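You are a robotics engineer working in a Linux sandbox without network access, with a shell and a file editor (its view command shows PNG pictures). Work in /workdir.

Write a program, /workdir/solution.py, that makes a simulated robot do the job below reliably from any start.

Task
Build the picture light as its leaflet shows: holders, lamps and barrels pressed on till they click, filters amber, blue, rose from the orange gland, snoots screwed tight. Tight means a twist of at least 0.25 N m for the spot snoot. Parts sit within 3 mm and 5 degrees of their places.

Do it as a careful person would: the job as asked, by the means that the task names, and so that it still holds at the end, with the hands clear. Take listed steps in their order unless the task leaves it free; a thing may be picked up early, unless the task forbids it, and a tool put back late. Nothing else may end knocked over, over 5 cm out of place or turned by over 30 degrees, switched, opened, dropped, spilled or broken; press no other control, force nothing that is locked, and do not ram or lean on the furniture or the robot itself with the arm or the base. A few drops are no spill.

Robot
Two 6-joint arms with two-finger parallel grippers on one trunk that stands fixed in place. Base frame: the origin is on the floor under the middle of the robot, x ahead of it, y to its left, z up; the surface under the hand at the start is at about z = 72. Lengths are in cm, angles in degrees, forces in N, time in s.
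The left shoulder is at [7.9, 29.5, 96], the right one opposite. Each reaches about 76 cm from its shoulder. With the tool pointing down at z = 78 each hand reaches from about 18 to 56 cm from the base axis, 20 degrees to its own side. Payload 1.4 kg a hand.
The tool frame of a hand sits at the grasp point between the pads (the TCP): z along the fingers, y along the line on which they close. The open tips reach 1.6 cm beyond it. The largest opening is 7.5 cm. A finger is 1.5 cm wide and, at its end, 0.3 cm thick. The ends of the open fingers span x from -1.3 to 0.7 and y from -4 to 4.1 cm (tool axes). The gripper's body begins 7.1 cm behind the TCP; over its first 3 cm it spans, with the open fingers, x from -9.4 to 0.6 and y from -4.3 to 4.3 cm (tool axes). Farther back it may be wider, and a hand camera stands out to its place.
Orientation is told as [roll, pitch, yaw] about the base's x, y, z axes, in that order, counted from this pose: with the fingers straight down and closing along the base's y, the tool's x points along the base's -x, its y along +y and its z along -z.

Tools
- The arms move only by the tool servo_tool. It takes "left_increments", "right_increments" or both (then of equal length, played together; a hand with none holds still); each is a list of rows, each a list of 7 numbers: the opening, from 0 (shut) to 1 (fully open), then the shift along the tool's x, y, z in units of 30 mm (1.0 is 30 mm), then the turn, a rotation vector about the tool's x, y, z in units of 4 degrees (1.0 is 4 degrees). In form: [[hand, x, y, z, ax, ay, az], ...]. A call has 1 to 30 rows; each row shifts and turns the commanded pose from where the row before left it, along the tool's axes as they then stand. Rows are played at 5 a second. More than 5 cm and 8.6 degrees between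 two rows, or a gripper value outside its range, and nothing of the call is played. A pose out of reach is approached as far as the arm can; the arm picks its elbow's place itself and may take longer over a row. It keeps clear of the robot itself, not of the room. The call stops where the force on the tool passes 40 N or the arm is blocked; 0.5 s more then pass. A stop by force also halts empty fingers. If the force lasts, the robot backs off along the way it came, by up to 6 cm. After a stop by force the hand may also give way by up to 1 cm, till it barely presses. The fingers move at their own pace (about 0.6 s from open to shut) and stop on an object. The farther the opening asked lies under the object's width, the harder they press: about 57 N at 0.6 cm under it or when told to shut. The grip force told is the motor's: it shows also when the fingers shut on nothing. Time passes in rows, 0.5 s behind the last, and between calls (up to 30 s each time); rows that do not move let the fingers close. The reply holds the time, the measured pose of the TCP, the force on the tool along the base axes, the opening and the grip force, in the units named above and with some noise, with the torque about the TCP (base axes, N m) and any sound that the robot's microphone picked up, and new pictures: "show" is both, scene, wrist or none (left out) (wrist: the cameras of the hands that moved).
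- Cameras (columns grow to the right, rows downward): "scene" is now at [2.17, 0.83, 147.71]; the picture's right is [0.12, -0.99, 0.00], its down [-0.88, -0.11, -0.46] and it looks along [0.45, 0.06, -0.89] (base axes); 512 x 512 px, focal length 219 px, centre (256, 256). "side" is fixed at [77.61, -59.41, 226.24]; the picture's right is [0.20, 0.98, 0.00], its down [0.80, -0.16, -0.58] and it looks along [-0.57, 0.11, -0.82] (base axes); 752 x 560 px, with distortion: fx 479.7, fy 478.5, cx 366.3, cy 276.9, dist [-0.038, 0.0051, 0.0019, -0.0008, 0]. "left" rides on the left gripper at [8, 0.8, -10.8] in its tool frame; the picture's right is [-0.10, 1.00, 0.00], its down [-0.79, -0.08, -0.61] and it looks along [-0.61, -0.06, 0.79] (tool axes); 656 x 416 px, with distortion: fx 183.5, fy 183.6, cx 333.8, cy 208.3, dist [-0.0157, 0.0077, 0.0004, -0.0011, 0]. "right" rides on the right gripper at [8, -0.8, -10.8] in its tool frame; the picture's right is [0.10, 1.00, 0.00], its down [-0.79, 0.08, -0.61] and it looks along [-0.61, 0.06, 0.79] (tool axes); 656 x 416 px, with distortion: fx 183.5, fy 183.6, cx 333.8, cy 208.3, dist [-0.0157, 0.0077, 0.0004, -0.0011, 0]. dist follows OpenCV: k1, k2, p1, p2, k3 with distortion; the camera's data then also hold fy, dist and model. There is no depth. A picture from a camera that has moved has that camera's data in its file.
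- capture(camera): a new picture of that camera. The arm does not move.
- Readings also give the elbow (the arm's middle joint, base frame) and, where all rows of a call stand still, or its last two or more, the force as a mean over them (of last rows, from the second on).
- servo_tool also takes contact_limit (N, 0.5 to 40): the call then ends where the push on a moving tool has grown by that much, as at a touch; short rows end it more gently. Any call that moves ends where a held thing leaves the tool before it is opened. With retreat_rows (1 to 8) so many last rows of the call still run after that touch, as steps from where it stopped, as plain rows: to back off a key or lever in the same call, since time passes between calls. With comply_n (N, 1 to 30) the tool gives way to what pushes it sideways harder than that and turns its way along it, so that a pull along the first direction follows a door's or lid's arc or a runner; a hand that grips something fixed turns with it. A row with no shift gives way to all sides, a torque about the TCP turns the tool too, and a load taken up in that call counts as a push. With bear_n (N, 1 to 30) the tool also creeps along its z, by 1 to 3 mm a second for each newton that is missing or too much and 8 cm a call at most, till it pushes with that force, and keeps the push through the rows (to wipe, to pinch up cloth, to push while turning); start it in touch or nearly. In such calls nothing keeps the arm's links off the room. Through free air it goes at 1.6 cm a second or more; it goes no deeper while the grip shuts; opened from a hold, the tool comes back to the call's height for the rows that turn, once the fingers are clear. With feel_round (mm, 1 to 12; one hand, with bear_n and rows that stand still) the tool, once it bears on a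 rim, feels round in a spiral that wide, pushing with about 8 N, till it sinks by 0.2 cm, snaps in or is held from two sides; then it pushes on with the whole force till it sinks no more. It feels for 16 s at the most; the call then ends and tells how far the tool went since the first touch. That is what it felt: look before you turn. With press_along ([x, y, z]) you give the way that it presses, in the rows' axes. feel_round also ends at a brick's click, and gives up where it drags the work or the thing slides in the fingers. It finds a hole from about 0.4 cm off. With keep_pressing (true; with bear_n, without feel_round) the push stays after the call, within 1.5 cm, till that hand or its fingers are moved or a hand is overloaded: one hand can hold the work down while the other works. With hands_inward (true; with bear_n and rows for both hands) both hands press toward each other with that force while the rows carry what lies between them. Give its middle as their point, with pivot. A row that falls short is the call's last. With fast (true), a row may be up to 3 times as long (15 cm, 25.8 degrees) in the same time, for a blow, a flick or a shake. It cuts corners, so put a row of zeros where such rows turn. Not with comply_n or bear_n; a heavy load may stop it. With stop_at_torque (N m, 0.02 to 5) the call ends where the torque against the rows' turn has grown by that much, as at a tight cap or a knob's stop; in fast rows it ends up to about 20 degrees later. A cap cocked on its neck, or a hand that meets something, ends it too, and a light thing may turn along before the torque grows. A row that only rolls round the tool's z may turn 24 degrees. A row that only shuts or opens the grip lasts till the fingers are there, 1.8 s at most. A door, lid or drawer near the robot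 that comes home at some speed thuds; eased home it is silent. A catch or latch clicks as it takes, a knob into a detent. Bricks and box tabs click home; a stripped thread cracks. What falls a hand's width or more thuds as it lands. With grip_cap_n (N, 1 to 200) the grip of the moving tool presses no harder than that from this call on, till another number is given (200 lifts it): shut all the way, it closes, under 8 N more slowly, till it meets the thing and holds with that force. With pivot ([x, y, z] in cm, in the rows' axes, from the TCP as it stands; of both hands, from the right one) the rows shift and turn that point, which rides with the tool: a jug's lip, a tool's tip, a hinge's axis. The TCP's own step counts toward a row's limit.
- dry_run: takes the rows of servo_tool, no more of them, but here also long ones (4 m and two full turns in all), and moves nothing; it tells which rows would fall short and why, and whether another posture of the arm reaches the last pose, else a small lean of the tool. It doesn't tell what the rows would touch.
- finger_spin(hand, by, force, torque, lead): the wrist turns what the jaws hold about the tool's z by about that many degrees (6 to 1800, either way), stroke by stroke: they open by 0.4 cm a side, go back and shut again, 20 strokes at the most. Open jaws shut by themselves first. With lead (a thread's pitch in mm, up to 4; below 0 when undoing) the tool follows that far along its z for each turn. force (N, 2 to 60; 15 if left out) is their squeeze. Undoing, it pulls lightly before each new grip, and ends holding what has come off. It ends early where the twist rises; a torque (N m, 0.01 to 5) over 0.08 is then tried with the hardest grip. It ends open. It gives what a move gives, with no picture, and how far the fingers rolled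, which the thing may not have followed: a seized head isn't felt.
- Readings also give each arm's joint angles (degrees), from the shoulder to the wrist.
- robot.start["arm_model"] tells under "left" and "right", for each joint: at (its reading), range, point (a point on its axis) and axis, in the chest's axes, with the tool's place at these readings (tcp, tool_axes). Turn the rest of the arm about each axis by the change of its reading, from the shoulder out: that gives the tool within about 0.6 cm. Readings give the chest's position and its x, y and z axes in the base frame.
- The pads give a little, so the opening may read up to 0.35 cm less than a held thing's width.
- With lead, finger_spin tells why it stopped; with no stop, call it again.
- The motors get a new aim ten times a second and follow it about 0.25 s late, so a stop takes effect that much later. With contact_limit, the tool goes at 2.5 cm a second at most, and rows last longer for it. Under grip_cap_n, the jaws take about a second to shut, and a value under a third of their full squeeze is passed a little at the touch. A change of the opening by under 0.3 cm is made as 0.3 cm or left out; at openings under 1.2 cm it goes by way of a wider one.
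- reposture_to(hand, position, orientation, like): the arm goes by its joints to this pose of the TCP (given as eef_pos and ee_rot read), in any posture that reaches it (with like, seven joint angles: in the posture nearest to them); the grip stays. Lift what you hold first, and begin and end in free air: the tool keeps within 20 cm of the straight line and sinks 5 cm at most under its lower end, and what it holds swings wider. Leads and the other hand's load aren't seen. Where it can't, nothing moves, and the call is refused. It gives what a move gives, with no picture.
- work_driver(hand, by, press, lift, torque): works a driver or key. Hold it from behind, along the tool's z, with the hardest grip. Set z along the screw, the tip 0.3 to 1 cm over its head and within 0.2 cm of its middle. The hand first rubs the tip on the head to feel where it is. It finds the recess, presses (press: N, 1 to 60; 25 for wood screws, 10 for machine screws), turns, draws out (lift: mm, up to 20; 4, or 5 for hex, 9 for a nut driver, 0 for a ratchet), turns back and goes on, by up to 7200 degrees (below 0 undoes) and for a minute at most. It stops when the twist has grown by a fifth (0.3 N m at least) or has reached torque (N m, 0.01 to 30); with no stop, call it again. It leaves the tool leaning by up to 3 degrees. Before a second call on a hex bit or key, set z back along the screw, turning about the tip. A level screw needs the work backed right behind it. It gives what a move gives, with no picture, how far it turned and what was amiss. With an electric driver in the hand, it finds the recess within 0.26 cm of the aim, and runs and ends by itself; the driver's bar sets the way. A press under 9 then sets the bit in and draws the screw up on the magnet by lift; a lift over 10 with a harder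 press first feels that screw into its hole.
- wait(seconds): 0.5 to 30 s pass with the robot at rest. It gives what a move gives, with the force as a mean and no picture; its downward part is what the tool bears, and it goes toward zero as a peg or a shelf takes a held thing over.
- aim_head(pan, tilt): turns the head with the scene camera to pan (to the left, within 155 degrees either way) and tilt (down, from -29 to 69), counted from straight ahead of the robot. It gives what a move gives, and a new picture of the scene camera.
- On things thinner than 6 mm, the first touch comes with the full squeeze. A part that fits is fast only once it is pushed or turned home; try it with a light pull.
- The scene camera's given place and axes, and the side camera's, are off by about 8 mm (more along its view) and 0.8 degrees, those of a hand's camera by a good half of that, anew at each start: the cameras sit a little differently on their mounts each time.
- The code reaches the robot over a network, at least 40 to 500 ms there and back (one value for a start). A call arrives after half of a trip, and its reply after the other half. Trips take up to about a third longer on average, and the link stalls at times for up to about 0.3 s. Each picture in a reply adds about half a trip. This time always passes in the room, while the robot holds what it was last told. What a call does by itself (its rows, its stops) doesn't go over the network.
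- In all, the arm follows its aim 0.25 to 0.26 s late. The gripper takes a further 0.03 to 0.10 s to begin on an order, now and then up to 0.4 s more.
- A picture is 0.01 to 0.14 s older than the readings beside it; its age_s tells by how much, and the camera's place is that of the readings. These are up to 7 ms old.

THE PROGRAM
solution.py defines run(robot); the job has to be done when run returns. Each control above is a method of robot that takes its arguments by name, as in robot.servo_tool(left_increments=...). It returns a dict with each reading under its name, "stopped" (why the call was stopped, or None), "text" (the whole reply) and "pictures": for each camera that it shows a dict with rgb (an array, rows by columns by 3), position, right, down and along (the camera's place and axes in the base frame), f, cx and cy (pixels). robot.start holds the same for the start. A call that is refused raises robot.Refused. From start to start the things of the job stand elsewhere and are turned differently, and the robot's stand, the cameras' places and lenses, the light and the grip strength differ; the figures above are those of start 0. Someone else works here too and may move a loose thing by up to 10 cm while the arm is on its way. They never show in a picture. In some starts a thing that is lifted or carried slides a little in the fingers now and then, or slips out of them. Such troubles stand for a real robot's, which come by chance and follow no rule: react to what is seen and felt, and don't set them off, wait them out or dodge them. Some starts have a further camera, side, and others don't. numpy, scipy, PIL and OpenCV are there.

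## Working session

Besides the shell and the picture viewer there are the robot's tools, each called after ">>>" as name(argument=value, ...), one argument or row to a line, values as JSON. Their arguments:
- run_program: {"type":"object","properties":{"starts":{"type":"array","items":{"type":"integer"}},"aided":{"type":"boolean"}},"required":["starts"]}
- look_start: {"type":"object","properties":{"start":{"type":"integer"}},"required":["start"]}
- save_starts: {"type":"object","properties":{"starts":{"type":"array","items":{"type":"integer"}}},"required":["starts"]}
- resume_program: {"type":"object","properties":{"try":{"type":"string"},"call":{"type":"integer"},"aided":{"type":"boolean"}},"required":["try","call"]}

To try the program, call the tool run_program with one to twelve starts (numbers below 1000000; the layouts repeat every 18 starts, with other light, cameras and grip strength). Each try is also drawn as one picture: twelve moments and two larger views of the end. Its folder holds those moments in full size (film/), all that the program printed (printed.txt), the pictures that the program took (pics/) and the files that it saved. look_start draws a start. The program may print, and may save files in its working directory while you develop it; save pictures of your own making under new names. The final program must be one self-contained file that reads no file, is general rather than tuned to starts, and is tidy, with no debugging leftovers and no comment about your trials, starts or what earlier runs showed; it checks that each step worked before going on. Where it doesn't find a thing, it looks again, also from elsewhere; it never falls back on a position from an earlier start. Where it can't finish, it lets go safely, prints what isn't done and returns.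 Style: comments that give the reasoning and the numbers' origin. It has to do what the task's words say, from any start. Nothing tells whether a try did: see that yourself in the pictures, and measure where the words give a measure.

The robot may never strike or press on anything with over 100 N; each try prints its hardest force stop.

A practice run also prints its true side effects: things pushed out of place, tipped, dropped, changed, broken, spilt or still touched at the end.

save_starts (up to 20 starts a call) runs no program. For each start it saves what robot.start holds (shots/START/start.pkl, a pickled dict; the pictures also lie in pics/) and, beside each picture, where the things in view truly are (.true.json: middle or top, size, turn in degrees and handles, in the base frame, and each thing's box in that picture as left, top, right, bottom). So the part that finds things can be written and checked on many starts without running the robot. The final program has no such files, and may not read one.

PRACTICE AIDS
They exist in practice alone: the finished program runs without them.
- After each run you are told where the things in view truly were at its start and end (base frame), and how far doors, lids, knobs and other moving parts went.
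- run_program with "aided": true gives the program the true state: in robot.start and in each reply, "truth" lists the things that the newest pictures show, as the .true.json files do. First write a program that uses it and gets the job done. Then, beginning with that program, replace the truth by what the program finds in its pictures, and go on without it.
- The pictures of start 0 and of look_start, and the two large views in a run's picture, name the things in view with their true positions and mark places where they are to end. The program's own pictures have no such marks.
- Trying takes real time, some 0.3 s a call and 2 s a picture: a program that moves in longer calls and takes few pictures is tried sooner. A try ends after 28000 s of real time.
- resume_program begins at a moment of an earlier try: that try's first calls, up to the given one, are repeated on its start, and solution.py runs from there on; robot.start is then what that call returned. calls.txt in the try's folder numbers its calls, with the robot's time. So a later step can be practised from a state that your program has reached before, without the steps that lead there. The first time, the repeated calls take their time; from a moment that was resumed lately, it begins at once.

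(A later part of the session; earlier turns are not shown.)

>>> run_program(
  starts=[144,145,146,147,148,149,150,151,152,153,154,155],
  aided=false,
)

```text
start 144: the program ran to its end; ended at 2042 s after 1145 calls; force stops 0; side effects: none; picture: runs/049_start144/film.png
truly, at the start (base frame, cm): ceiling bar middle [34.9, 5.8, 74.5], turned -89.0 degrees; amber filter middle [19.8, 2.1, 73.9], turned -14.0 degrees; blue filter middle [21.2, -6.7, 73.9], turned 89.0 degrees; rose filter middle [45.9, 1.7, 73.9], turned -91.0 degrees; lamp holder middle [22.2, -23.4, 76.2], turned -104.0 degrees; spot lamp middle [47.1, 29.6, 75.0], turned 62.0 degrees; spot barrel middle [18.5, -14.5, 75.7], turned 82.0 degrees; spot snoot middle [19.5, 43.2, 75.0], turned 11.0 degrees; lamp holder middle [45.6, -9.6, 76.2], turned -64.0 degrees; spot lamp middle [25.7, 22.6, 75.0], turned 7.0 degrees; spot barrel middle [35.8, -20.1, 75.7], turned 172.0 degrees; spot snoot middle [46.1, 18.2, 75.0], turned 43.0 degrees; lamp holder middle [40.8, -38.0, 73.9], turned 178.0 degrees; spot lamp middle [21.7, 16.5, 75.0], turned 169.0 degrees; spot barrel middle [46.1, -23.7, 75.7], turned -113.0 degrees; spot snoot middle [36.0, 36.7, 75.0], turned 105.0 degrees
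truly, at the end (base frame, cm): ceiling bar middle [34.9, 5.8, 74.5], turned -89.0 degrees; amber filter middle [19.8, 2.1, 73.9], turned -14.0 degrees; blue filter middle [21.2, -6.7, 73.9], turned 89.0 degrees; rose filter middle [45.9, 1.7, 73.9], turned -91.0 degrees; lamp holder middle [35.2, -6.1, 77.6], turned -88.0 degrees; spot lamp middle [44.9, 21.3, 75.0], turned -97.0 degrees; spot barrel middle [18.5, -14.5, 75.7], turned 82.0 degrees; spot snoot middle [19.5, 43.2, 75.0], turned 11.0 degrees; lamp holder middle [34.9, 4.9, 77.7], turned -88.0 degrees; spot lamp middle [34.9, 5.0, 81.5], turned -88.0 degrees; spot barrel middle [35.8, -20.1, 75.7], turned 172.0 degrees; spot snoot middle [46.5, 16.8, 75.0], turned 47.0 degrees; lamp holder middle [34.7, 15.9, 77.6], turned 91.0 degrees; spot lamp middle [34.7, 16.0, 81.5], turned 93.0 degrees; spot barrel middle [46.1, -23.7, 75.7], turned -113.0 degrees; spot snoot middle [36.0, 36.7, 75.0], turned 105.0 degrees
Setback with the lamp: the fingers did not close on the lamp as planned.
Setback with the lamp: the fingers did not close on the lamp as planned.
Setback with the lamp: no lamp was found.
Setback with the lamp: no lamp was found.
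Setback with the lamp: no lamp was found.
Setback with the lamp: no lamp was found.
Setback with the lamp: no lamp was found.
Setback with the lamp: no lamp was found.
Setback with the lamp: no lamp was found.
Setback with the lamp: no lamp was found.
Setback with the lamp: no lamp was found.
Setback with the lamp: no lamp was found.
Setback with the lamp: no lamp was found.
Setback with the lamp: no lamp was found.
Setback with the lamp: no lamp was found.
Not done: still to mount: 1 x lamp, 3 x barrel, 1 x amber, 1 x blue, 1 x rose, 3 x snoot (no lamp was found).

start 145: the program ran to its end; ended at 1827 s after 844 calls; force stops 0; side effects: none; picture: runs/049_start145/film.png
truly, at the start (base frame, cm): ceiling bar middle [46.3, 7.6, 74.5], turned 95.0 degrees; amber filter middle [37.4, -14.3, 73.9], turned -2.0 degrees; blue filter middle [31.4, -2.6, 73.9], turned 70.0 degrees; rose filter middle [24.3, 5.0, 73.9], turned 133.0 degrees; lamp holder middle [28.7, -24.7, 76.2], turned -20.0 degrees; spot lamp middle [24.2, 20.2, 75.0], turned -142.0 degrees; spot barrel middle [28.7, -12.9, 75.7], turned 116.0 degrees; spot snoot middle [24.5, 37.9, 75.0], turned -171.0 degrees; lamp holder middle [47.2, -25.0, 76.2], turned -117.0 degrees; spot lamp middle [36.9, 25.9, 75.0], turned -144.0 degrees; spot barrel middle [48.6, -14.0, 75.7], turned 3.0 degrees; spot snoot middle [38.5, 40.5, 75.0], turned 180.0 degrees; lamp holder middle [46.2, -36.0, 76.2], turned 164.0 degrees; spot lamp middle [30.9, 45.7, 73.3], turned -180.0 degrees; spot barrel middle [35.9, 7.1, 75.7], turned 119.0 degrees; spot snoot middle [51.1, 40.7, 75.0], turned -45.0 degrees
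truly, at the end (base frame, cm): ceiling bar middle [46.2, 7.6, 74.5], turned 95.0 degrees; amber filter middle [47.2, -2.4, 84.7], turned -14.0 degrees; blue filter middle [46.2, 8.5, 84.7], turned 102.0 degrees; rose filter middle [45.1, 19.5, 84.7], turned -177.0 degrees; lamp holder middle [45.2, 19.5, 77.6], turned 94.0 degrees; spot barrel middle [45.1, 19.5, 82.1], turned 173.0 degrees; spot snoot middle [45.1, 19.5, 85.6], turned -140.0 degrees; lamp holder middle [46.1, 8.5, 77.6], turned -86.0 degrees; spot lamp middle [46.1, 8.5, 81.4], turned -83.0 degrees; spot barrel middle [47.2, -2.5, 82.1], turned 18.0 degrees; spot snoot middle [46.1, 8.5, 85.6], turned 130.0 degrees; lamp holder middle [47.2, -2.5, 77.6], turned -86.0 degrees; spot lamp middle [47.2, -2.5, 81.5], turned 96.0 degrees; spot barrel middle [46.1, 8.5, 82.1], turned 159.0 degrees; spot snoot middle [47.2, -2.4, 85.6], turned -111.0 degrees; bag sealer plug middle [22.0, 65.3, 93.8], turned 180.0 degrees
The picture light is built.

start 146: the program ran to its end; ended at 1878 s after 936 calls; force stops 0; side effects: none; picture: runs/049_start146/film.png
truly, at the start (base frame, cm): ceiling bar middle [49.2, -1.8, 74.5], turned -92.0 degrees; amber filter middle [39.7, -5.0, 73.9], turned -83.0 degrees; blue filter middle [34.6, -14.9, 73.9], turned 1.0 degrees; rose filter middle [40.6, 8.2, 73.9], turned 99.0 degrees; lamp holder middle [36.6, -44.4, 74.4], turned 134.0 degrees; spot lamp middle [59.4, 14.1, 75.0], turned -118.0 degrees; spot barrel middle [32.8, -23.3, 75.7], turned 161.0 degrees; spot snoot middle [35.1, 35.5, 75.0], turned 80.0 degrees; lamp holder middle [46.0, -45.7, 73.9], turned 178.0 degrees; spot lamp middle [38.7, 15.2, 75.0], turned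 -124.0 degrees; spot barrel middle [46.0, -28.1, 75.7], turned -92.0 degrees; spot snoot middle [46.4, 31.4, 75.0], turned 168.0 degrees; lamp holder middle [60.8, -18.1, 76.2], turned -19.0 degrees; spot lamp middle [60.9, 1.3, 75.0], turned 122.0 degrees; spot barrel middle [58.4, -29.2, 75.7], turned -121.0 degrees; spot snoot middle [54.9, 33.8, 75.0], turned 169.0 degrees
truly, at the end (base frame, cm): ceiling bar middle [49.1, -1.8, 74.5], turned -92.0 degrees; amber filter middle [49.5, 8.4, 84.7], turned -116.0 degrees; blue filter middle [49.1, -2.7, 84.7], turned -19.0 degrees; rose filter middle [48.7, -13.7, 84.7], turned 134.0 degrees; lamp holder middle [49.5, 8.3, 77.6], turned -93.0 degrees; spot lamp middle [49.5, 8.3, 81.4], turned -92.0 degrees; spot barrel middle [49.5, 8.3, 82.1], turned -166.0 degrees; spot snoot middle [49.5, 8.3, 85.6], turned 23.0 degrees; lamp holder middle [49.1, -2.7, 77.6], turned -93.0 degrees; spot lamp middle [49.1, -2.7, 81.4], turned -94.0 degrees; spot barrel middle [48.7, -13.7, 82.1], turned -75.0 degrees; spot snoot middle [49.1, -2.7, 85.6], turned 139.0 degrees; lamp holder middle [48.7, -13.7, 77.6], turned -93.0 degrees; spot lamp middle [48.7, -13.7, 81.5], turned 87.0 degrees; spot barrel middle [49.1, -2.7, 82.1], turned -84.0 degrees; spot snoot middle [48.7, -13.7, 85.6], turned 25.0 degrees
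Setback with the rose: the fingers did not close on the rose as planned.
The picture light is built.

start 147: the program ran to its end; ended at 3467 s after 1852 calls; force stops 0; side effects: none; picture: runs/049_start147/film.png
truly, at the start (base frame, cm): ceiling bar middle [50.0, 1.0, 74.5], turned -91.0 degrees; amber filter middle [37.9, -1.8, 73.9], turned 17.0 degrees; blue filter middle [60.7, -14.2, 73.9], turned 167.0 degrees; rose filter middle [39.8, 16.3, 73.9], turned -142.0 degrees; lamp holder middle [39.0, -18.2, 76.2], turned -12.0 degrees; spot lamp middle [51.0, 21.5, 74.5], turned 21.0 degrees; spot barrel middle [37.1, 5.4, 75.7], turned -11.0 degrees; spot snoot middle [37.8, 37.1, 75.0], turned -169.0 degrees; lamp holder middle [42.1, -26.9, 75.1], turned 6.0 degrees; spot lamp middle [32.5, 13.2, 75.0], turned 18.0 degrees; spot barrel middle [46.2, -21.0, 75.7], turned 88.0 degrees; spot snoot middle [50.4, 41.4, 74.6], turned 87.0 degrees; lamp holder middle [60.8, -44.9, 74.6], turned -84.0 degrees; spot lamp middle [62.8, 14.5, 75.0], turned -168.0 degrees; spot barrel middle [54.6, -24.9, 75.7], turned -118.0 degrees; spot snoot middle [59.1, 35.1, 75.0], turned -66.0 degrees
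truly, at the end (base frame, cm): ceiling bar middle [49.8, 0.8, 74.5], turned -91.0 degrees; amber filter middle [50.1, 11.0, 84.7], turned 50.0 degrees; blue filter middle [49.8, -0.1, 84.7], turned 77.0 degrees; rose filter middle [49.6, -11.1, 84.7], turned 167.0 degrees; lamp holder middle [49.6, -11.1, 77.6], turned 88.0 degrees; spot lamp middle [49.8, -0.1, 81.4], turned 87.0 degrees; spot barrel middle [50.0, 11.0, 82.1], turned 19.0 degrees; spot snoot middle [50.0, 11.0, 85.6], turned 152.0 degrees; lamp holder middle [50.0, 11.0, 77.6], turned -92.0 degrees; spot lamp middle [49.6, -11.1, 81.5], turned -92.0 degrees; spot barrel middle [49.6, -11.1, 82.1], turned 28.0 degrees; spot snoot middle [49.6, -11.1, 85.6], turned -95.0 degrees; lamp holder middle [49.8, -0.1, 77.6], turned -92.0 degrees; spot lamp middle [50.0, 11.0, 81.4], turned -92.0 degrees; spot barrel middle [49.8, -0.1, 82.1], turned -110.0 degrees; spot snoot middle [49.8, -0.1, 85.6], turned -149.0 degrees
Setback with the lamp: the lamp does not find its socket.
Setback with the lamp: the lamp does not find its socket.
Setback with the lamp: the lamp does not find its socket.
Setback with the lamp: the lamp does not find its socket.
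Setback with the lamp: the lamp does not find its socket.
Setback with the lamp: the lamp does not find its socket.
Setback with the lamp: the lamp does not find its socket.
Setback with the lamp: the lamp does not find its socket.
Setback with the blue: the blue is not where it was.
The picture light is built.

start 148: the program ran to its end; ended at 2110 s after 967 calls; force stops 0; side effects: none; picture: runs/049_start148/film.png
truly, at the start (base frame, cm): ceiling bar middle [45.2, 6.3, 74.5], turned -89.0 degrees; amber filter middle [56.2, 19.9, 73.9], turned -113.0 degrees; blue filter middle [32.2, -12.3, 73.9], turned 166.0 degrees; rose filter middle [31.8, 3.0, 73.9], turned 58.0 degrees; lamp holder middle [33.7, -29.3, 76.3], turned -89.0 degrees; spot lamp middle [30.9, 24.3, 75.0], turned -36.0 degrees; spot barrel middle [29.3, -22.0, 75.7], turned 117.0 degrees; spot snoot middle [28.5, 45.9, 74.6], turned -27.0 degrees; lamp holder middle [48.1, -21.4, 76.2], turned 113.0 degrees; spot lamp middle [55.8, 7.8, 75.0], turned 34.0 degrees; spot barrel middle [57.2, -19.4, 75.7], turned 38.0 degrees; spot snoot middle [42.1, 39.8, 75.0], turned -179.0 degrees; lamp holder middle [40.8, -19.3, 76.2], turned 88.0 degrees; spot lamp middle [41.2, 26.9, 74.5], turned -170.0 degrees; spot barrel middle [54.6, -11.2, 75.7], turned 48.0 degrees; spot snoot middle [53.4, 42.1, 75.0], turned -24.0 degrees
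truly, at the end (base frame, cm): ceiling bar middle [45.0, 6.3, 74.5], turned -89.0 degrees; amber filter middle [44.9, 16.4, 84.7], turned -127.0 degrees; blue filter middle [45.1, 5.4, 84.7], turned 117.0 degrees; rose filter middle [45.2, -5.6, 84.7], turned 16.0 degrees; lamp holder middle [44.9, 16.4, 77.6], turned -90.0 degrees; spot lamp middle [45.1, 5.4, 81.5], turned -91.0 degrees; spot barrel middle [44.9, 16.4, 82.1], turned 155.0 degrees; spot snoot middle [45.1, 5.4, 85.6], turned -136.0 degrees; lamp holder middle [45.2, -5.6, 77.6], turned 90.0 degrees; spot lamp middle [44.9, 16.4, 81.4], turned 93.0 degrees; spot barrel middle [45.1, 5.4, 82.1], turned 67.0 degrees; spot snoot middle [44.9, 16.4, 85.6], turned 123.0 degrees; lamp holder middle [45.1, 5.4, 77.6], turned 90.0 degrees; spot lamp middle [45.2, -5.6, 81.4], turned -90.0 degrees; spot barrel middle [45.2, -5.6, 82.1], turned 62.0 degrees; spot snoot middle [45.2, -5.6, 85.6], turned -111.0 degrees
Setback with the snoot: the snoot does not find its barrel.
The picture light is built.

start 149: the program ran to its end; ended at 1701 s after 833 calls; force stops 0; side effects: none; picture: runs/049_start149/film.png
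truly, at the start (base frame, cm): ceiling bar middle [43.7, 0.4, 74.5], turned -93.0 degrees; amber filter middle [33.0, 4.7, 73.9], turned 34.0 degrees; blue filter middle [35.4, 14.9, 73.9], turned 102.0 degrees; rose filter middle [31.7, -16.8, 73.9], turned -95.0 degrees; lamp holder middle [32.0, -3.4, 76.2], turned 66.0 degrees; spot lamp middle [48.9, 33.4, 75.0], turned 76.0 degrees; spot barrel middle [38.6, -24.1, 75.7], turned -7.0 degrees; spot snoot middle [41.2, 40.7, 74.7], turned -128.0 degrees; lamp holder middle [39.4, -34.9, 76.3], turned -93.0 degrees; spot lamp middle [56.6, 21.0, 75.0], turned 28.0 degrees; spot barrel middle [28.9, -45.3, 74.4], turned -3.0 degrees; spot snoot middle [56.0, 34.6, 75.0], turned 166.0 degrees; lamp holder middle [55.0, -17.9, 76.2], turned 66.0 degrees; spot lamp middle [34.8, 21.3, 75.0], turned 95.0 degrees; spot barrel middle [51.4, -30.0, 75.7], turned -159.0 degrees; spot snoot middle [54.5, 9.9, 75.0], turned 149.0 degrees
truly, at the end (base frame, cm): ceiling bar middle [43.7, 0.3, 74.5], turned -93.0 degrees; blue filter middle [43.7, -0.5, 84.7], turned 71.0 degrees; rose filter middle [43.0, -11.5, 84.7], turned -121.0 degrees; lamp holder middle [44.2, 10.4, 77.6], turned 86.0 degrees; spot lamp middle [43.6, -0.6, 81.4], turned 85.0 degrees; spot barrel middle [43.6, -0.6, 82.1], turned 14.0 degrees; spot snoot middle [43.0, -11.6, 85.6], turned 38.0 degrees; lamp holder middle [43.0, -11.6, 77.6], turned -94.0 degrees; spot lamp middle [44.2, 10.4, 81.4], turned 85.0 degrees; spot barrel middle [44.2, 10.4, 82.1], turned 74.0 degrees; spot snoot middle [43.6, -0.6, 85.6], turned 113.0 degrees; lamp holder middle [43.6, -0.6, 77.6], turned 86.0 degrees; spot lamp middle [43.0, -11.6, 81.5], turned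 87.0 degrees; spot barrel middle [43.0, -11.6, 82.1], turned -137.0 degrees; spot snoot middle [44.2, 10.4, 85.6], turned 151.0 degrees; pastel box middle [29.0, -52.3, 73.1], turned -2.0 degrees
The picture light is built.

start 150: the program ran to its end; ended at 3503 s after 1673 calls; force stops 0; side effects: none; picture: runs/049_start150/film.png
truly, at the start (base frame, cm): ceiling bar middle [52.4, 0.2, 74.5], turned -90.0 degrees; amber filter middle [61.6, 0.6, 73.9], turned 171.0 degrees; blue filter middle [38.5, 10.0, 73.9], turned -108.0 degrees; rose filter middle [39.2, 29.7, 73.9], turned 13.0 degrees; lamp holder middle [40.3, -35.1, 76.3], turned -90.0 degrees; spot lamp middle [45.3, 19.2, 75.0], turned -11.0 degrees; spot barrel middle [40.4, -22.0, 75.7], turned 150.0 degrees; spot snoot middle [40.4, 40.2, 74.8], turned 71.0 degrees; lamp holder middle [49.4, -44.1, 73.9], turned -172.0 degrees; spot lamp middle [40.5, -0.7, 75.0], turned 15.0 degrees; spot barrel middle [49.9, -26.2, 75.7], turned -90.0 degrees; spot snoot middle [50.0, 33.8, 75.0], turned 180.0 degrees; lamp holder middle [65.5, -42.7, 74.3], turned -131.0 degrees; spot lamp middle [64.4, 18.2, 75.0], turned 33.0 degrees; spot barrel middle [37.4, -13.8, 75.7], turned 104.0 degrees; spot snoot middle [60.6, 36.0, 75.0], turned -140.0 degrees
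truly, at the end (base frame, cm): ceiling bar middle [51.9, 0.5, 74.5], turned -90.0 degrees; amber filter middle [51.3, 10.9, 84.8], turned 5.0 degrees; blue filter middle [51.9, -0.4, 84.7], turned -120.0 degrees; lamp holder middle [52.0, -11.5, 77.6], turned -91.0 degrees; spot lamp middle [51.9, -0.4, 81.4], turned -94.0 degrees; spot barrel middle [51.9, -0.4, 82.1], turned -171.0 degrees; spot snoot middle [51.3, 10.9, 85.7], turned -17.0 degrees; lamp holder middle [51.9, -0.4, 77.6], turned -91.0 degrees; spot lamp middle [52.0, -11.5, 81.4], turned 88.0 degrees; spot barrel middle [52.0, -11.5, 82.1], turned -83.0 degrees; spot snoot middle [52.0, -11.5, 85.6], turned 116.0 degrees; lamp holder middle [51.8, 10.6, 77.7], turned -90.0 degrees; spot lamp middle [51.6, 10.7, 81.6], turned 89.0 degrees; spot barrel middle [51.5, 10.8, 82.2], turned 42.0 degrees; spot snoot middle [51.9, -0.4, 85.6], turned 179.0 degrees; bag sealer cord middle [41.4, 63.7, 86.4]
Setback with the lamp: the lamp does not find its socket.
Setback with the lamp: the lamp does not find its socket.
Setback with the lamp: the lamp does not find its socket.
Setback with the rose: the fingers did not close on the rose as planned.
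Setback with the snoot: the snoot does not find its barrel.
Setback with the snoot: the snoot does not find its barrel.
Setback with the snoot: the snoot does not find its barrel.
Setback with the snoot: the snoot did not come tight.
The picture light is built.

start 151: the program ran to its end; ended at 1011 s after 467 calls; force stops 0; side effects: none; picture: runs/049_start151/film.png
truly, at the start (base frame, cm): ceiling bar middle [51.0, 5.9, 74.5], turned -90.0 degrees; amber filter middle [52.2, -20.2, 73.9], turned 117.0 degrees; blue filter middle [61.0, -12.8, 73.9], turned 77.0 degrees; rose filter middle [34.4, 5.8, 73.9], turned -33.0 degrees; lamp holder middle [43.5, -38.3, 73.9], turned -7.0 degrees; spot lamp middle [42.5, -1.5, 75.0], turned 112.0 degrees; spot barrel middle [41.2, -15.2, 75.7], turned 28.0 degrees; spot snoot middle [34.7, 24.1, 75.0], turned -101.0 degrees; lamp holder middle [39.9, -23.4, 76.2], turned -20.0 degrees; spot lamp middle [63.2, 29.1, 75.0], turned -93.0 degrees; spot barrel middle [58.6, 3.0, 75.7], turned -88.0 degrees; spot snoot middle [44.0, 43.8, 75.0], turned -109.0 degrees; lamp holder middle [64.7, -38.9, 73.9], turned -97.0 degrees; spot lamp middle [42.0, 23.7, 75.0], turned -57.0 degrees; spot barrel middle [63.3, -22.5, 75.7], turned 78.0 degrees; spot snoot middle [62.3, 37.7, 75.0], turned -176.0 degrees
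truly, at the end (base frame, cm): ceiling bar middle [51.0, 5.9, 74.5], turned -90.0 degrees; amber filter middle [52.2, -20.2, 73.9], turned 117.0 degrees; blue filter middle [61.0, -12.8, 73.9], turned 77.0 degrees; rose filter middle [34.4, 5.8, 73.9], turned -33.0 degrees; lamp holder middle [51.0, 5.0, 77.6], turned 89.0 degrees; spot lamp middle [42.5, -1.5, 75.0], turned 112.0 degrees; spot barrel middle [41.2, -15.2, 75.7], turned 28.0 degrees; spot snoot middle [34.7, 24.1, 75.0], turned -101.0 degrees; lamp holder middle [51.0, -6.0, 77.6], turned -90.0 degrees; spot lamp middle [63.2, 29.1, 75.0], turned -93.0 degrees; spot barrel middle [58.1, 8.4, 75.7], turned -87.0 degrees; spot snoot middle [44.0, 43.8, 75.0], turned -109.0 degrees; lamp holder middle [64.4, -40.1, 73.9], turned -151.0 degrees; spot lamp middle [42.0, 23.7, 75.0], turned -57.0 degrees; spot barrel middle [63.3, -22.5, 75.7], turned 78.0 degrees; spot snoot middle [62.3, 37.7, 75.0], turned -176.0 degrees
Setback with the holder: stopped in row 5 (right hand): the held thing left the tool; the commanded pose is now the measured one.
Setback with the holder: no hand can get at the holder.
Setback with the holder: no hand can get at the holder.
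Setback with the holder: no hand can get at the holder.
Setback with the holder: no hand can get at the holder.
Setback with the holder: no hand can get at the holder.
Setback with the holder: no hand can get at the holder.
Setback with the holder: no hand can get at the holder.
Setback with the holder: no hand can get at the holder.
Setback with the holder: no hand can get at the holder.
Setback with the holder: no hand can get at the holder.
Setback with the holder: no hand can get at the holder.
Setback with the holder: no hand can get at the holder.
Setback with the holder: no hand can get at the holder.
Setback with the holder: no hand can get at the holder.
Not done: still to mount: 1 x holder, 3 x lamp, 3 x barrel, 1 x amber, 1 x blue, 1 x rose, 3 x snoot (no hand can get at the holder).

start 152: the program ran to its end; ended at 2462 s after 1188 calls; force stops 0; side effects: none; picture: runs/049_start152/film.png
truly, at the start (base frame, cm): ceiling bar middle [36.0, 10.9, 74.5], turned -90.0 degrees; amber filter middle [19.8, 14.0, 73.9], turned -179.0 degrees; blue filter middle [35.3, -11.9, 73.9], turned 178.0 degrees; rose filter middle [44.6, 21.8, 73.9], turned -157.0 degrees; lamp holder middle [19.8, -7.2, 76.2], turned 106.0 degrees; spot lamp middle [20.9, 24.0, 75.0], turned 12.0 degrees; spot barrel middle [45.1, 7.4, 75.7], turned 151.0 degrees; spot snoot middle [20.5, 47.1, 75.0], turned 131.0 degrees; lamp holder middle [45.0, -15.5, 76.2], turned -110.0 degrees; spot lamp middle [33.5, 36.0, 75.1], turned -90.0 degrees; spot barrel middle [42.6, -31.8, 75.2], turned 82.0 degrees; spot snoot middle [32.4, 51.3, 74.6], turned -31.0 degrees; lamp holder middle [48.6, -24.2, 76.2], turned 180.0 degrees; spot lamp middle [28.1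, 31.6, 74.5], turned -175.0 degrees; spot barrel middle [44.0, -2.9, 75.7], turned -100.0 degrees; spot snoot middle [47.4, 43.3, 75.0], turned 128.0 degrees
truly, at the end (base frame, cm): ceiling bar middle [35.9, 10.9, 74.5], turned -90.0 degrees; amber filter middle [36.0, 21.0, 84.7], turned 127.0 degrees; blue filter middle [36.0, 10.0, 84.7], turned -173.0 degrees; rose filter middle [35.8, -1.0, 84.7], turned 139.0 degrees; lamp holder middle [36.0, 21.0, 77.6], turned 89.0 degrees; spot barrel middle [36.0, 21.0, 82.1], turned 166.0 degrees; spot snoot middle [36.0, 21.0, 85.6], turned 21.0 degrees; lamp holder middle [35.9, -1.0, 77.6], turned -91.0 degrees; spot lamp middle [35.9, 10.0, 81.4], turned -94.0 degrees; spot barrel middle [35.9, 10.0, 82.1], turned 0.0 degrees; spot snoot middle [35.9, -1.0, 85.6], turned 152.0 degrees; lamp holder middle [35.9, 10.0, 77.6], turned -91.0 degrees; spot lamp middle [35.9, -1.0, 81.5], turned 89.0 degrees; spot barrel middle [35.9, -1.0, 82.1], turned -116.0 degrees; spot snoot middle [35.9, 10.0, 85.6], turned 85.0 degrees; shipping label middle [41.8, -46.8, 79.5], turned -90.0 degrees
Setback with the lamp: the robot will not take its hand there.
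Setback with the lamp: the lamp does not find its socket.
Setback with the barrel: the barrel is not where it was.
Setback with the barrel: stopped in row 6 (right hand): the held thing left the tool; the commanded pose is now the measured one.
Setback with the barrel: something lies under the barrel.
Setback with the barrel: no clear way leads there.
Setback with the barrel: something lies under the barrel.
The picture light is built.

start 153: the program ran to its end; ended at 2335 s after 1053 calls; force stops 0; side effects: none; picture: runs/049_start153/film.png
truly, at the start (base frame, cm): ceiling bar middle [54.6, 1.8, 74.5], turned -92.0 degrees; amber filter middle [39.5, -14.9, 73.9], turned -96.0 degrees; blue filter middle [65.9, -14.3, 73.9], turned -70.0 degrees; rose filter middle [39.7, 9.6, 73.9], turned 74.0 degrees; lamp holder middle [38.4, -47.5, 75.0], turned -94.0 degrees; spot lamp middle [44.0, 23.6, 75.0], turned -17.0 degrees; spot barrel middle [39.7, -26.3, 75.7], turned -97.0 degrees; spot snoot middle [42.3, 37.4, 75.0], turned -132.0 degrees; lamp holder middle [58.5, -21.6, 76.2], turned -178.0 degrees; spot lamp middle [37.8, 23.5, 75.0], turned -18.0 degrees; spot barrel middle [43.6, -6.7, 75.7], turned 28.0 degrees; spot snoot middle [56.6, 36.6, 75.0], turned 124.0 degrees; lamp holder middle [49.0, -20.1, 76.2], turned -176.0 degrees; spot lamp middle [62.6, 12.8, 75.0], turned -164.0 degrees; spot barrel middle [63.8, 1.5, 75.7], turned -52.0 degrees; spot snoot middle [64.8, 19.9, 75.0], turned -12.0 degrees
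truly, at the end (base frame, cm): ceiling bar middle [54.4, 1.8, 74.5], turned -92.0 degrees; amber filter middle [54.8, 12.0, 84.7], turned -80.0 degrees; blue filter middle [54.5, 0.9, 84.7], turned -111.0 degrees; rose filter middle [54.0, -9.9, 84.7], turned 44.0 degrees; lamp holder middle [54.8, 11.9, 77.6], turned -93.0 degrees; spot lamp middle [54.4, 0.9, 81.4], turned -93.0 degrees; spot barrel middle [54.0, -10.0, 82.1], turned -87.0 degrees; spot snoot middle [54.4, 0.9, 85.6], turned 144.0 degrees; lamp holder middle [54.4, 0.9, 77.6], turned -93.0 degrees; spot lamp middle [54.0, -10.0, 81.5], turned -91.0 degrees; spot barrel middle [54.4, 0.9, 82.1], turned -7.0 degrees; spot snoot middle [54.8, 12.0, 85.6], turned 70.0 degrees; lamp holder middle [54.0, -10.0, 77.6], turned 87.0 degrees; spot lamp middle [54.8, 12.0, 81.5], turned -93.0 degrees; spot barrel middle [54.8, 12.0, 82.1], turned -67.0 degrees; spot snoot middle [54.0, -10.0, 85.6], turned -81.0 degrees
The picture light is built.

start 154: the program ran to its end; ended at 2193 s after 1115 calls; force stops 0; side effects: none; picture: runs/049_start154/film.png
truly, at the start (base frame, cm): ceiling bar middle [39.5, 7.9, 74.5], turned -90.0 degrees; amber filter middle [23.0, 6.9, 73.9], turned 177.0 degrees; blue filter middle [47.5, 18.7, 73.9], turned -180.0 degrees; rose filter middle [29.9, 2.5, 73.9], turned 20.0 degrees; lamp holder middle [25.0, -11.2, 76.2], turned -117.0 degrees; spot lamp middle [28.7, 23.9, 75.0], turned 149.0 degrees; spot barrel middle [51.1, -14.8, 75.7], turned 175.0 degrees; spot snoot middle [23.3, 41.5, 75.0], turned 145.0 degrees; lamp holder middle [41.1, -36.5, 73.9], turned -153.0 degrees; spot lamp middle [20.3, 32.7, 73.9], turned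 -180.0 degrees; spot barrel middle [52.2, -34.4, 75.2], turned 104.0 degrees; spot snoot middle [38.4, 44.4, 75.0], turned -76.0 degrees; lamp holder middle [46.7, -19.9, 75.1], turned -23.0 degrees; spot lamp middle [50.0, 24.9, 75.0], turned 95.0 degrees; spot barrel middle [47.8, 4.8, 75.7], turned -158.0 degrees; spot snoot middle [46.2, 41.6, 75.0], turned -180.0 degrees
truly, at the end (base frame, cm): ceiling bar middle [39.5, 7.9, 74.5], turned -90.0 degrees; amber filter middle [39.5, 18.1, 84.7], turned -161.0 degrees; blue filter middle [39.4, 7.0, 84.7], turned -174.0 degrees; rose filter middle [39.5, -4.0, 84.7], turned -41.0 degrees; lamp holder middle [39.5, -4.0, 77.6], turned -91.0 degrees; spot barrel middle [39.5, -4.0, 82.1], turned -163.0 degrees; spot snoot middle [39.4, 18.1, 85.6], turned 151.0 degrees; lamp holder middle [39.5, 7.0, 77.6], turned -91.0 degrees; spot barrel middle [39.5, 7.0, 82.1], turned -74.0 degrees; spot snoot middle [39.5, -4.0, 85.6], turned -151.0 degrees; lamp holder middle [39.4, 18.0, 77.6], turned -91.0 degrees; spot lamp middle [39.4, 18.1, 81.5], turned 90.0 degrees; spot barrel middle [39.4, 18.1, 82.1], turned 164.0 degrees; spot snoot middle [39.5, 7.0, 85.6], turned 135.0 degrees; pastel box middle [24.0, -47.3, 73.1], turned -2.0 degrees; fern stamp middle [35.0, -47.3, 73.2], turned -94.0 degrees
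Setback with the lamp: no lamp was found.
Setback with the lamp: a pose was out of reach.
Setback with the lamp: the lamp is not where it was.
The picture light is built.

start 155: the program ran to its end; ended at 3291 s after 1633 calls; force stops 0; side effects: none; picture: runs/049_start155/film.png
truly, at the start (base frame, cm): ceiling bar middle [43.9, -2.3, 74.5], turned -88.0 degrees; amber filter middle [32.4, -8.0, 73.9], turned -178.0 degrees; blue filter middle [29.7, -16.3, 73.9], turned -144.0 degrees; rose filter middle [31.7, 14.5, 73.9], turned 29.0 degrees; lamp holder middle [37.2, -45.3, 73.9], turned -8.0 degrees; spot lamp middle [31.3, 6.4, 75.0], turned 43.0 degrees; spot barrel middle [28.4, -29.4, 75.7], turned 45.0 degrees; spot snoot middle [30.5, 32.6, 75.0], turned -179.0 degrees; lamp holder middle [53.3, -23.8, 76.2], turned 130.0 degrees; spot lamp middle [40.6, 19.4, 75.0], turned 120.0 degrees; spot barrel middle [43.1, -24.3, 75.7], turned -160.0 degrees; spot snoot middle [40.0, 32.7, 75.0], turned -179.0 degrees; lamp holder middle [50.7, -36.1, 76.3], turned -89.0 degrees; spot lamp middle [52.5, 12.3, 75.0], turned -106.0 degrees; spot barrel middle [54.9, -8.3, 75.7], turned 50.0 degrees; spot snoot middle [52.7, 19.5, 75.0], turned 11.0 degrees
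truly, at the end (base frame, cm): ceiling bar middle [43.6, -2.2, 74.5], turned -88.0 degrees; amber filter middle [43.3, 7.8, 84.7], turned 169.0 degrees; blue filter middle [43.7, -3.1, 84.7], turned 167.0 degrees; rose filter middle [44.0, -14.1, 84.7], turned -26.0 degrees; lamp holder middle [43.3, 7.9, 77.6], turned 91.0 degrees; spot lamp middle [44.0, -14.1, 81.5], turned -92.0 degrees; spot barrel middle [43.7, -3.1, 82.1], turned 135.0 degrees; spot snoot middle [43.3, 7.9, 85.6], turned 26.0 degrees; lamp holder middle [43.7, -3.1, 77.6], turned 91.0 degrees; spot lamp middle [43.7, -3.1, 81.4], turned 89.0 degrees; spot barrel middle [44.0, -14.1, 82.1], turned 140.0 degrees; spot snoot middle [43.9, -14.1, 85.6], turned 11.0 degrees; lamp holder middle [44.0, -14.1, 77.6], turned -89.0 degrees; spot lamp middle [43.3, 7.9, 81.4], turned -86.0 degrees; spot barrel middle [43.3, 7.9, 82.1], turned 30.0 degrees; spot snoot middle [43.7, -3.1, 85.6], turned -34.0 degrees
Setback with the lamp: the lamp does not find its socket.
Setback with the lamp: the lamp does not find its socket.
Setback with the lamp: the lamp is not where it was.
Setback with the lamp: the lamp does not find its socket.
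Setback with the lamp: the lamp does not find its socket.
Setback with the lamp: the lamp does not find its socket.
The picture light is built.
```

```bash
cd /workdir; ls dev dev/src; wc -l dev/src/*; ls runs/049_start144/pics | wc -l; tail -5 runs/049_start144/calls.txt | cut -c1-200
```

```text
dev:
allfake.sh
alltruth.pkl
alltruth.py
ba.pkl
ba.py
cloud.npy
col1.py
col2.py
det.py
e1.py
e2.py
edges_all.pkl
fake0.py
fake1.py
fitarm.py
free_all.pkl
geo1.pkl
geo1.py
go.sh
hb.py
heldv.py
hist.py
hl.py
insp.py
insp2.py
kin.py
lagfit.py
lay.py
lay2.py
lib.py
m.png
m2.png
main_survey.py
mk.sh
mont.py
off.py
old
ortho.py
pecks.py
plugs.pk
plugs2.pk
probe.pkl
probe2.pkl
rose1.py
scenes0.png
scenes1.png
sfm.py
shapes_fit.py
src
stiff.py
strip.py
sub.py
sum.sh
t1.py
t2.py
t21.py
t22.py
t23.py
t24.py
t25.py
t26.py
t27.py
t3.py
t30.py
t31.py
t32.py
t33.py
t34.py
t35.py
t36.py
t37.py
t38.py
t39.py
t4.py
t40.py
t41.py
t42.py
t43.py
t44.py
t45.py
t46.py
t47.py
t48.py
t49.py
t50.py
t51.py
t52.py
t53.py
t54.py
t55.py
t56.py
t57.py
t58.py
tagm.py
tracks.pkl
trunk0.pkl
trunk1.pkl
trunk2.pkl
undef.py
xbase.py
xdo.py
xpick.py
xs.py

dev/src:
00_head.py
10_kin.py
20_solids.py
25_shapes.py
27_hand.py
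30_view.py
32_fit.py
40_arm.py
45_motion.py
48_travel.py
50_calib.py
55_bench.py
60_plan.py
70_handling.py
75_mount.py
77_screw.py
80_survey.py
82_find.py
90_main.py
    20 dev/src/00_head.py
   148 dev/src/10_kin.py
   137 dev/src/20_solids.py
    54 dev/src/25_shapes.py
    41 dev/src/27_hand.py
   173 dev/src/30_view.py
    63 dev/src/32_fit.py
    62 dev/src/40_arm.py
   175 dev/src/45_motion.py
   112 dev/src/48_travel.py
   134 dev/src/50_calib.py
    76 dev/src/55_bench.py
   271 dev/src/60_plan.py
   249 dev/src/70_handling.py
   297 dev/src/75_mount.py
   113 dev/src/77_screw.py
    54 dev/src/80_survey.py
   342 dev/src/82_find.py
   251 dev/src/90_main.py
  2772 total
638
1141 2027.2 s servo_tool
1142 2027.5 s capture
1143 2039.3 s servo_tool
1144 2039.6 s dry_run
1145 2041.7 s servo_tool
```

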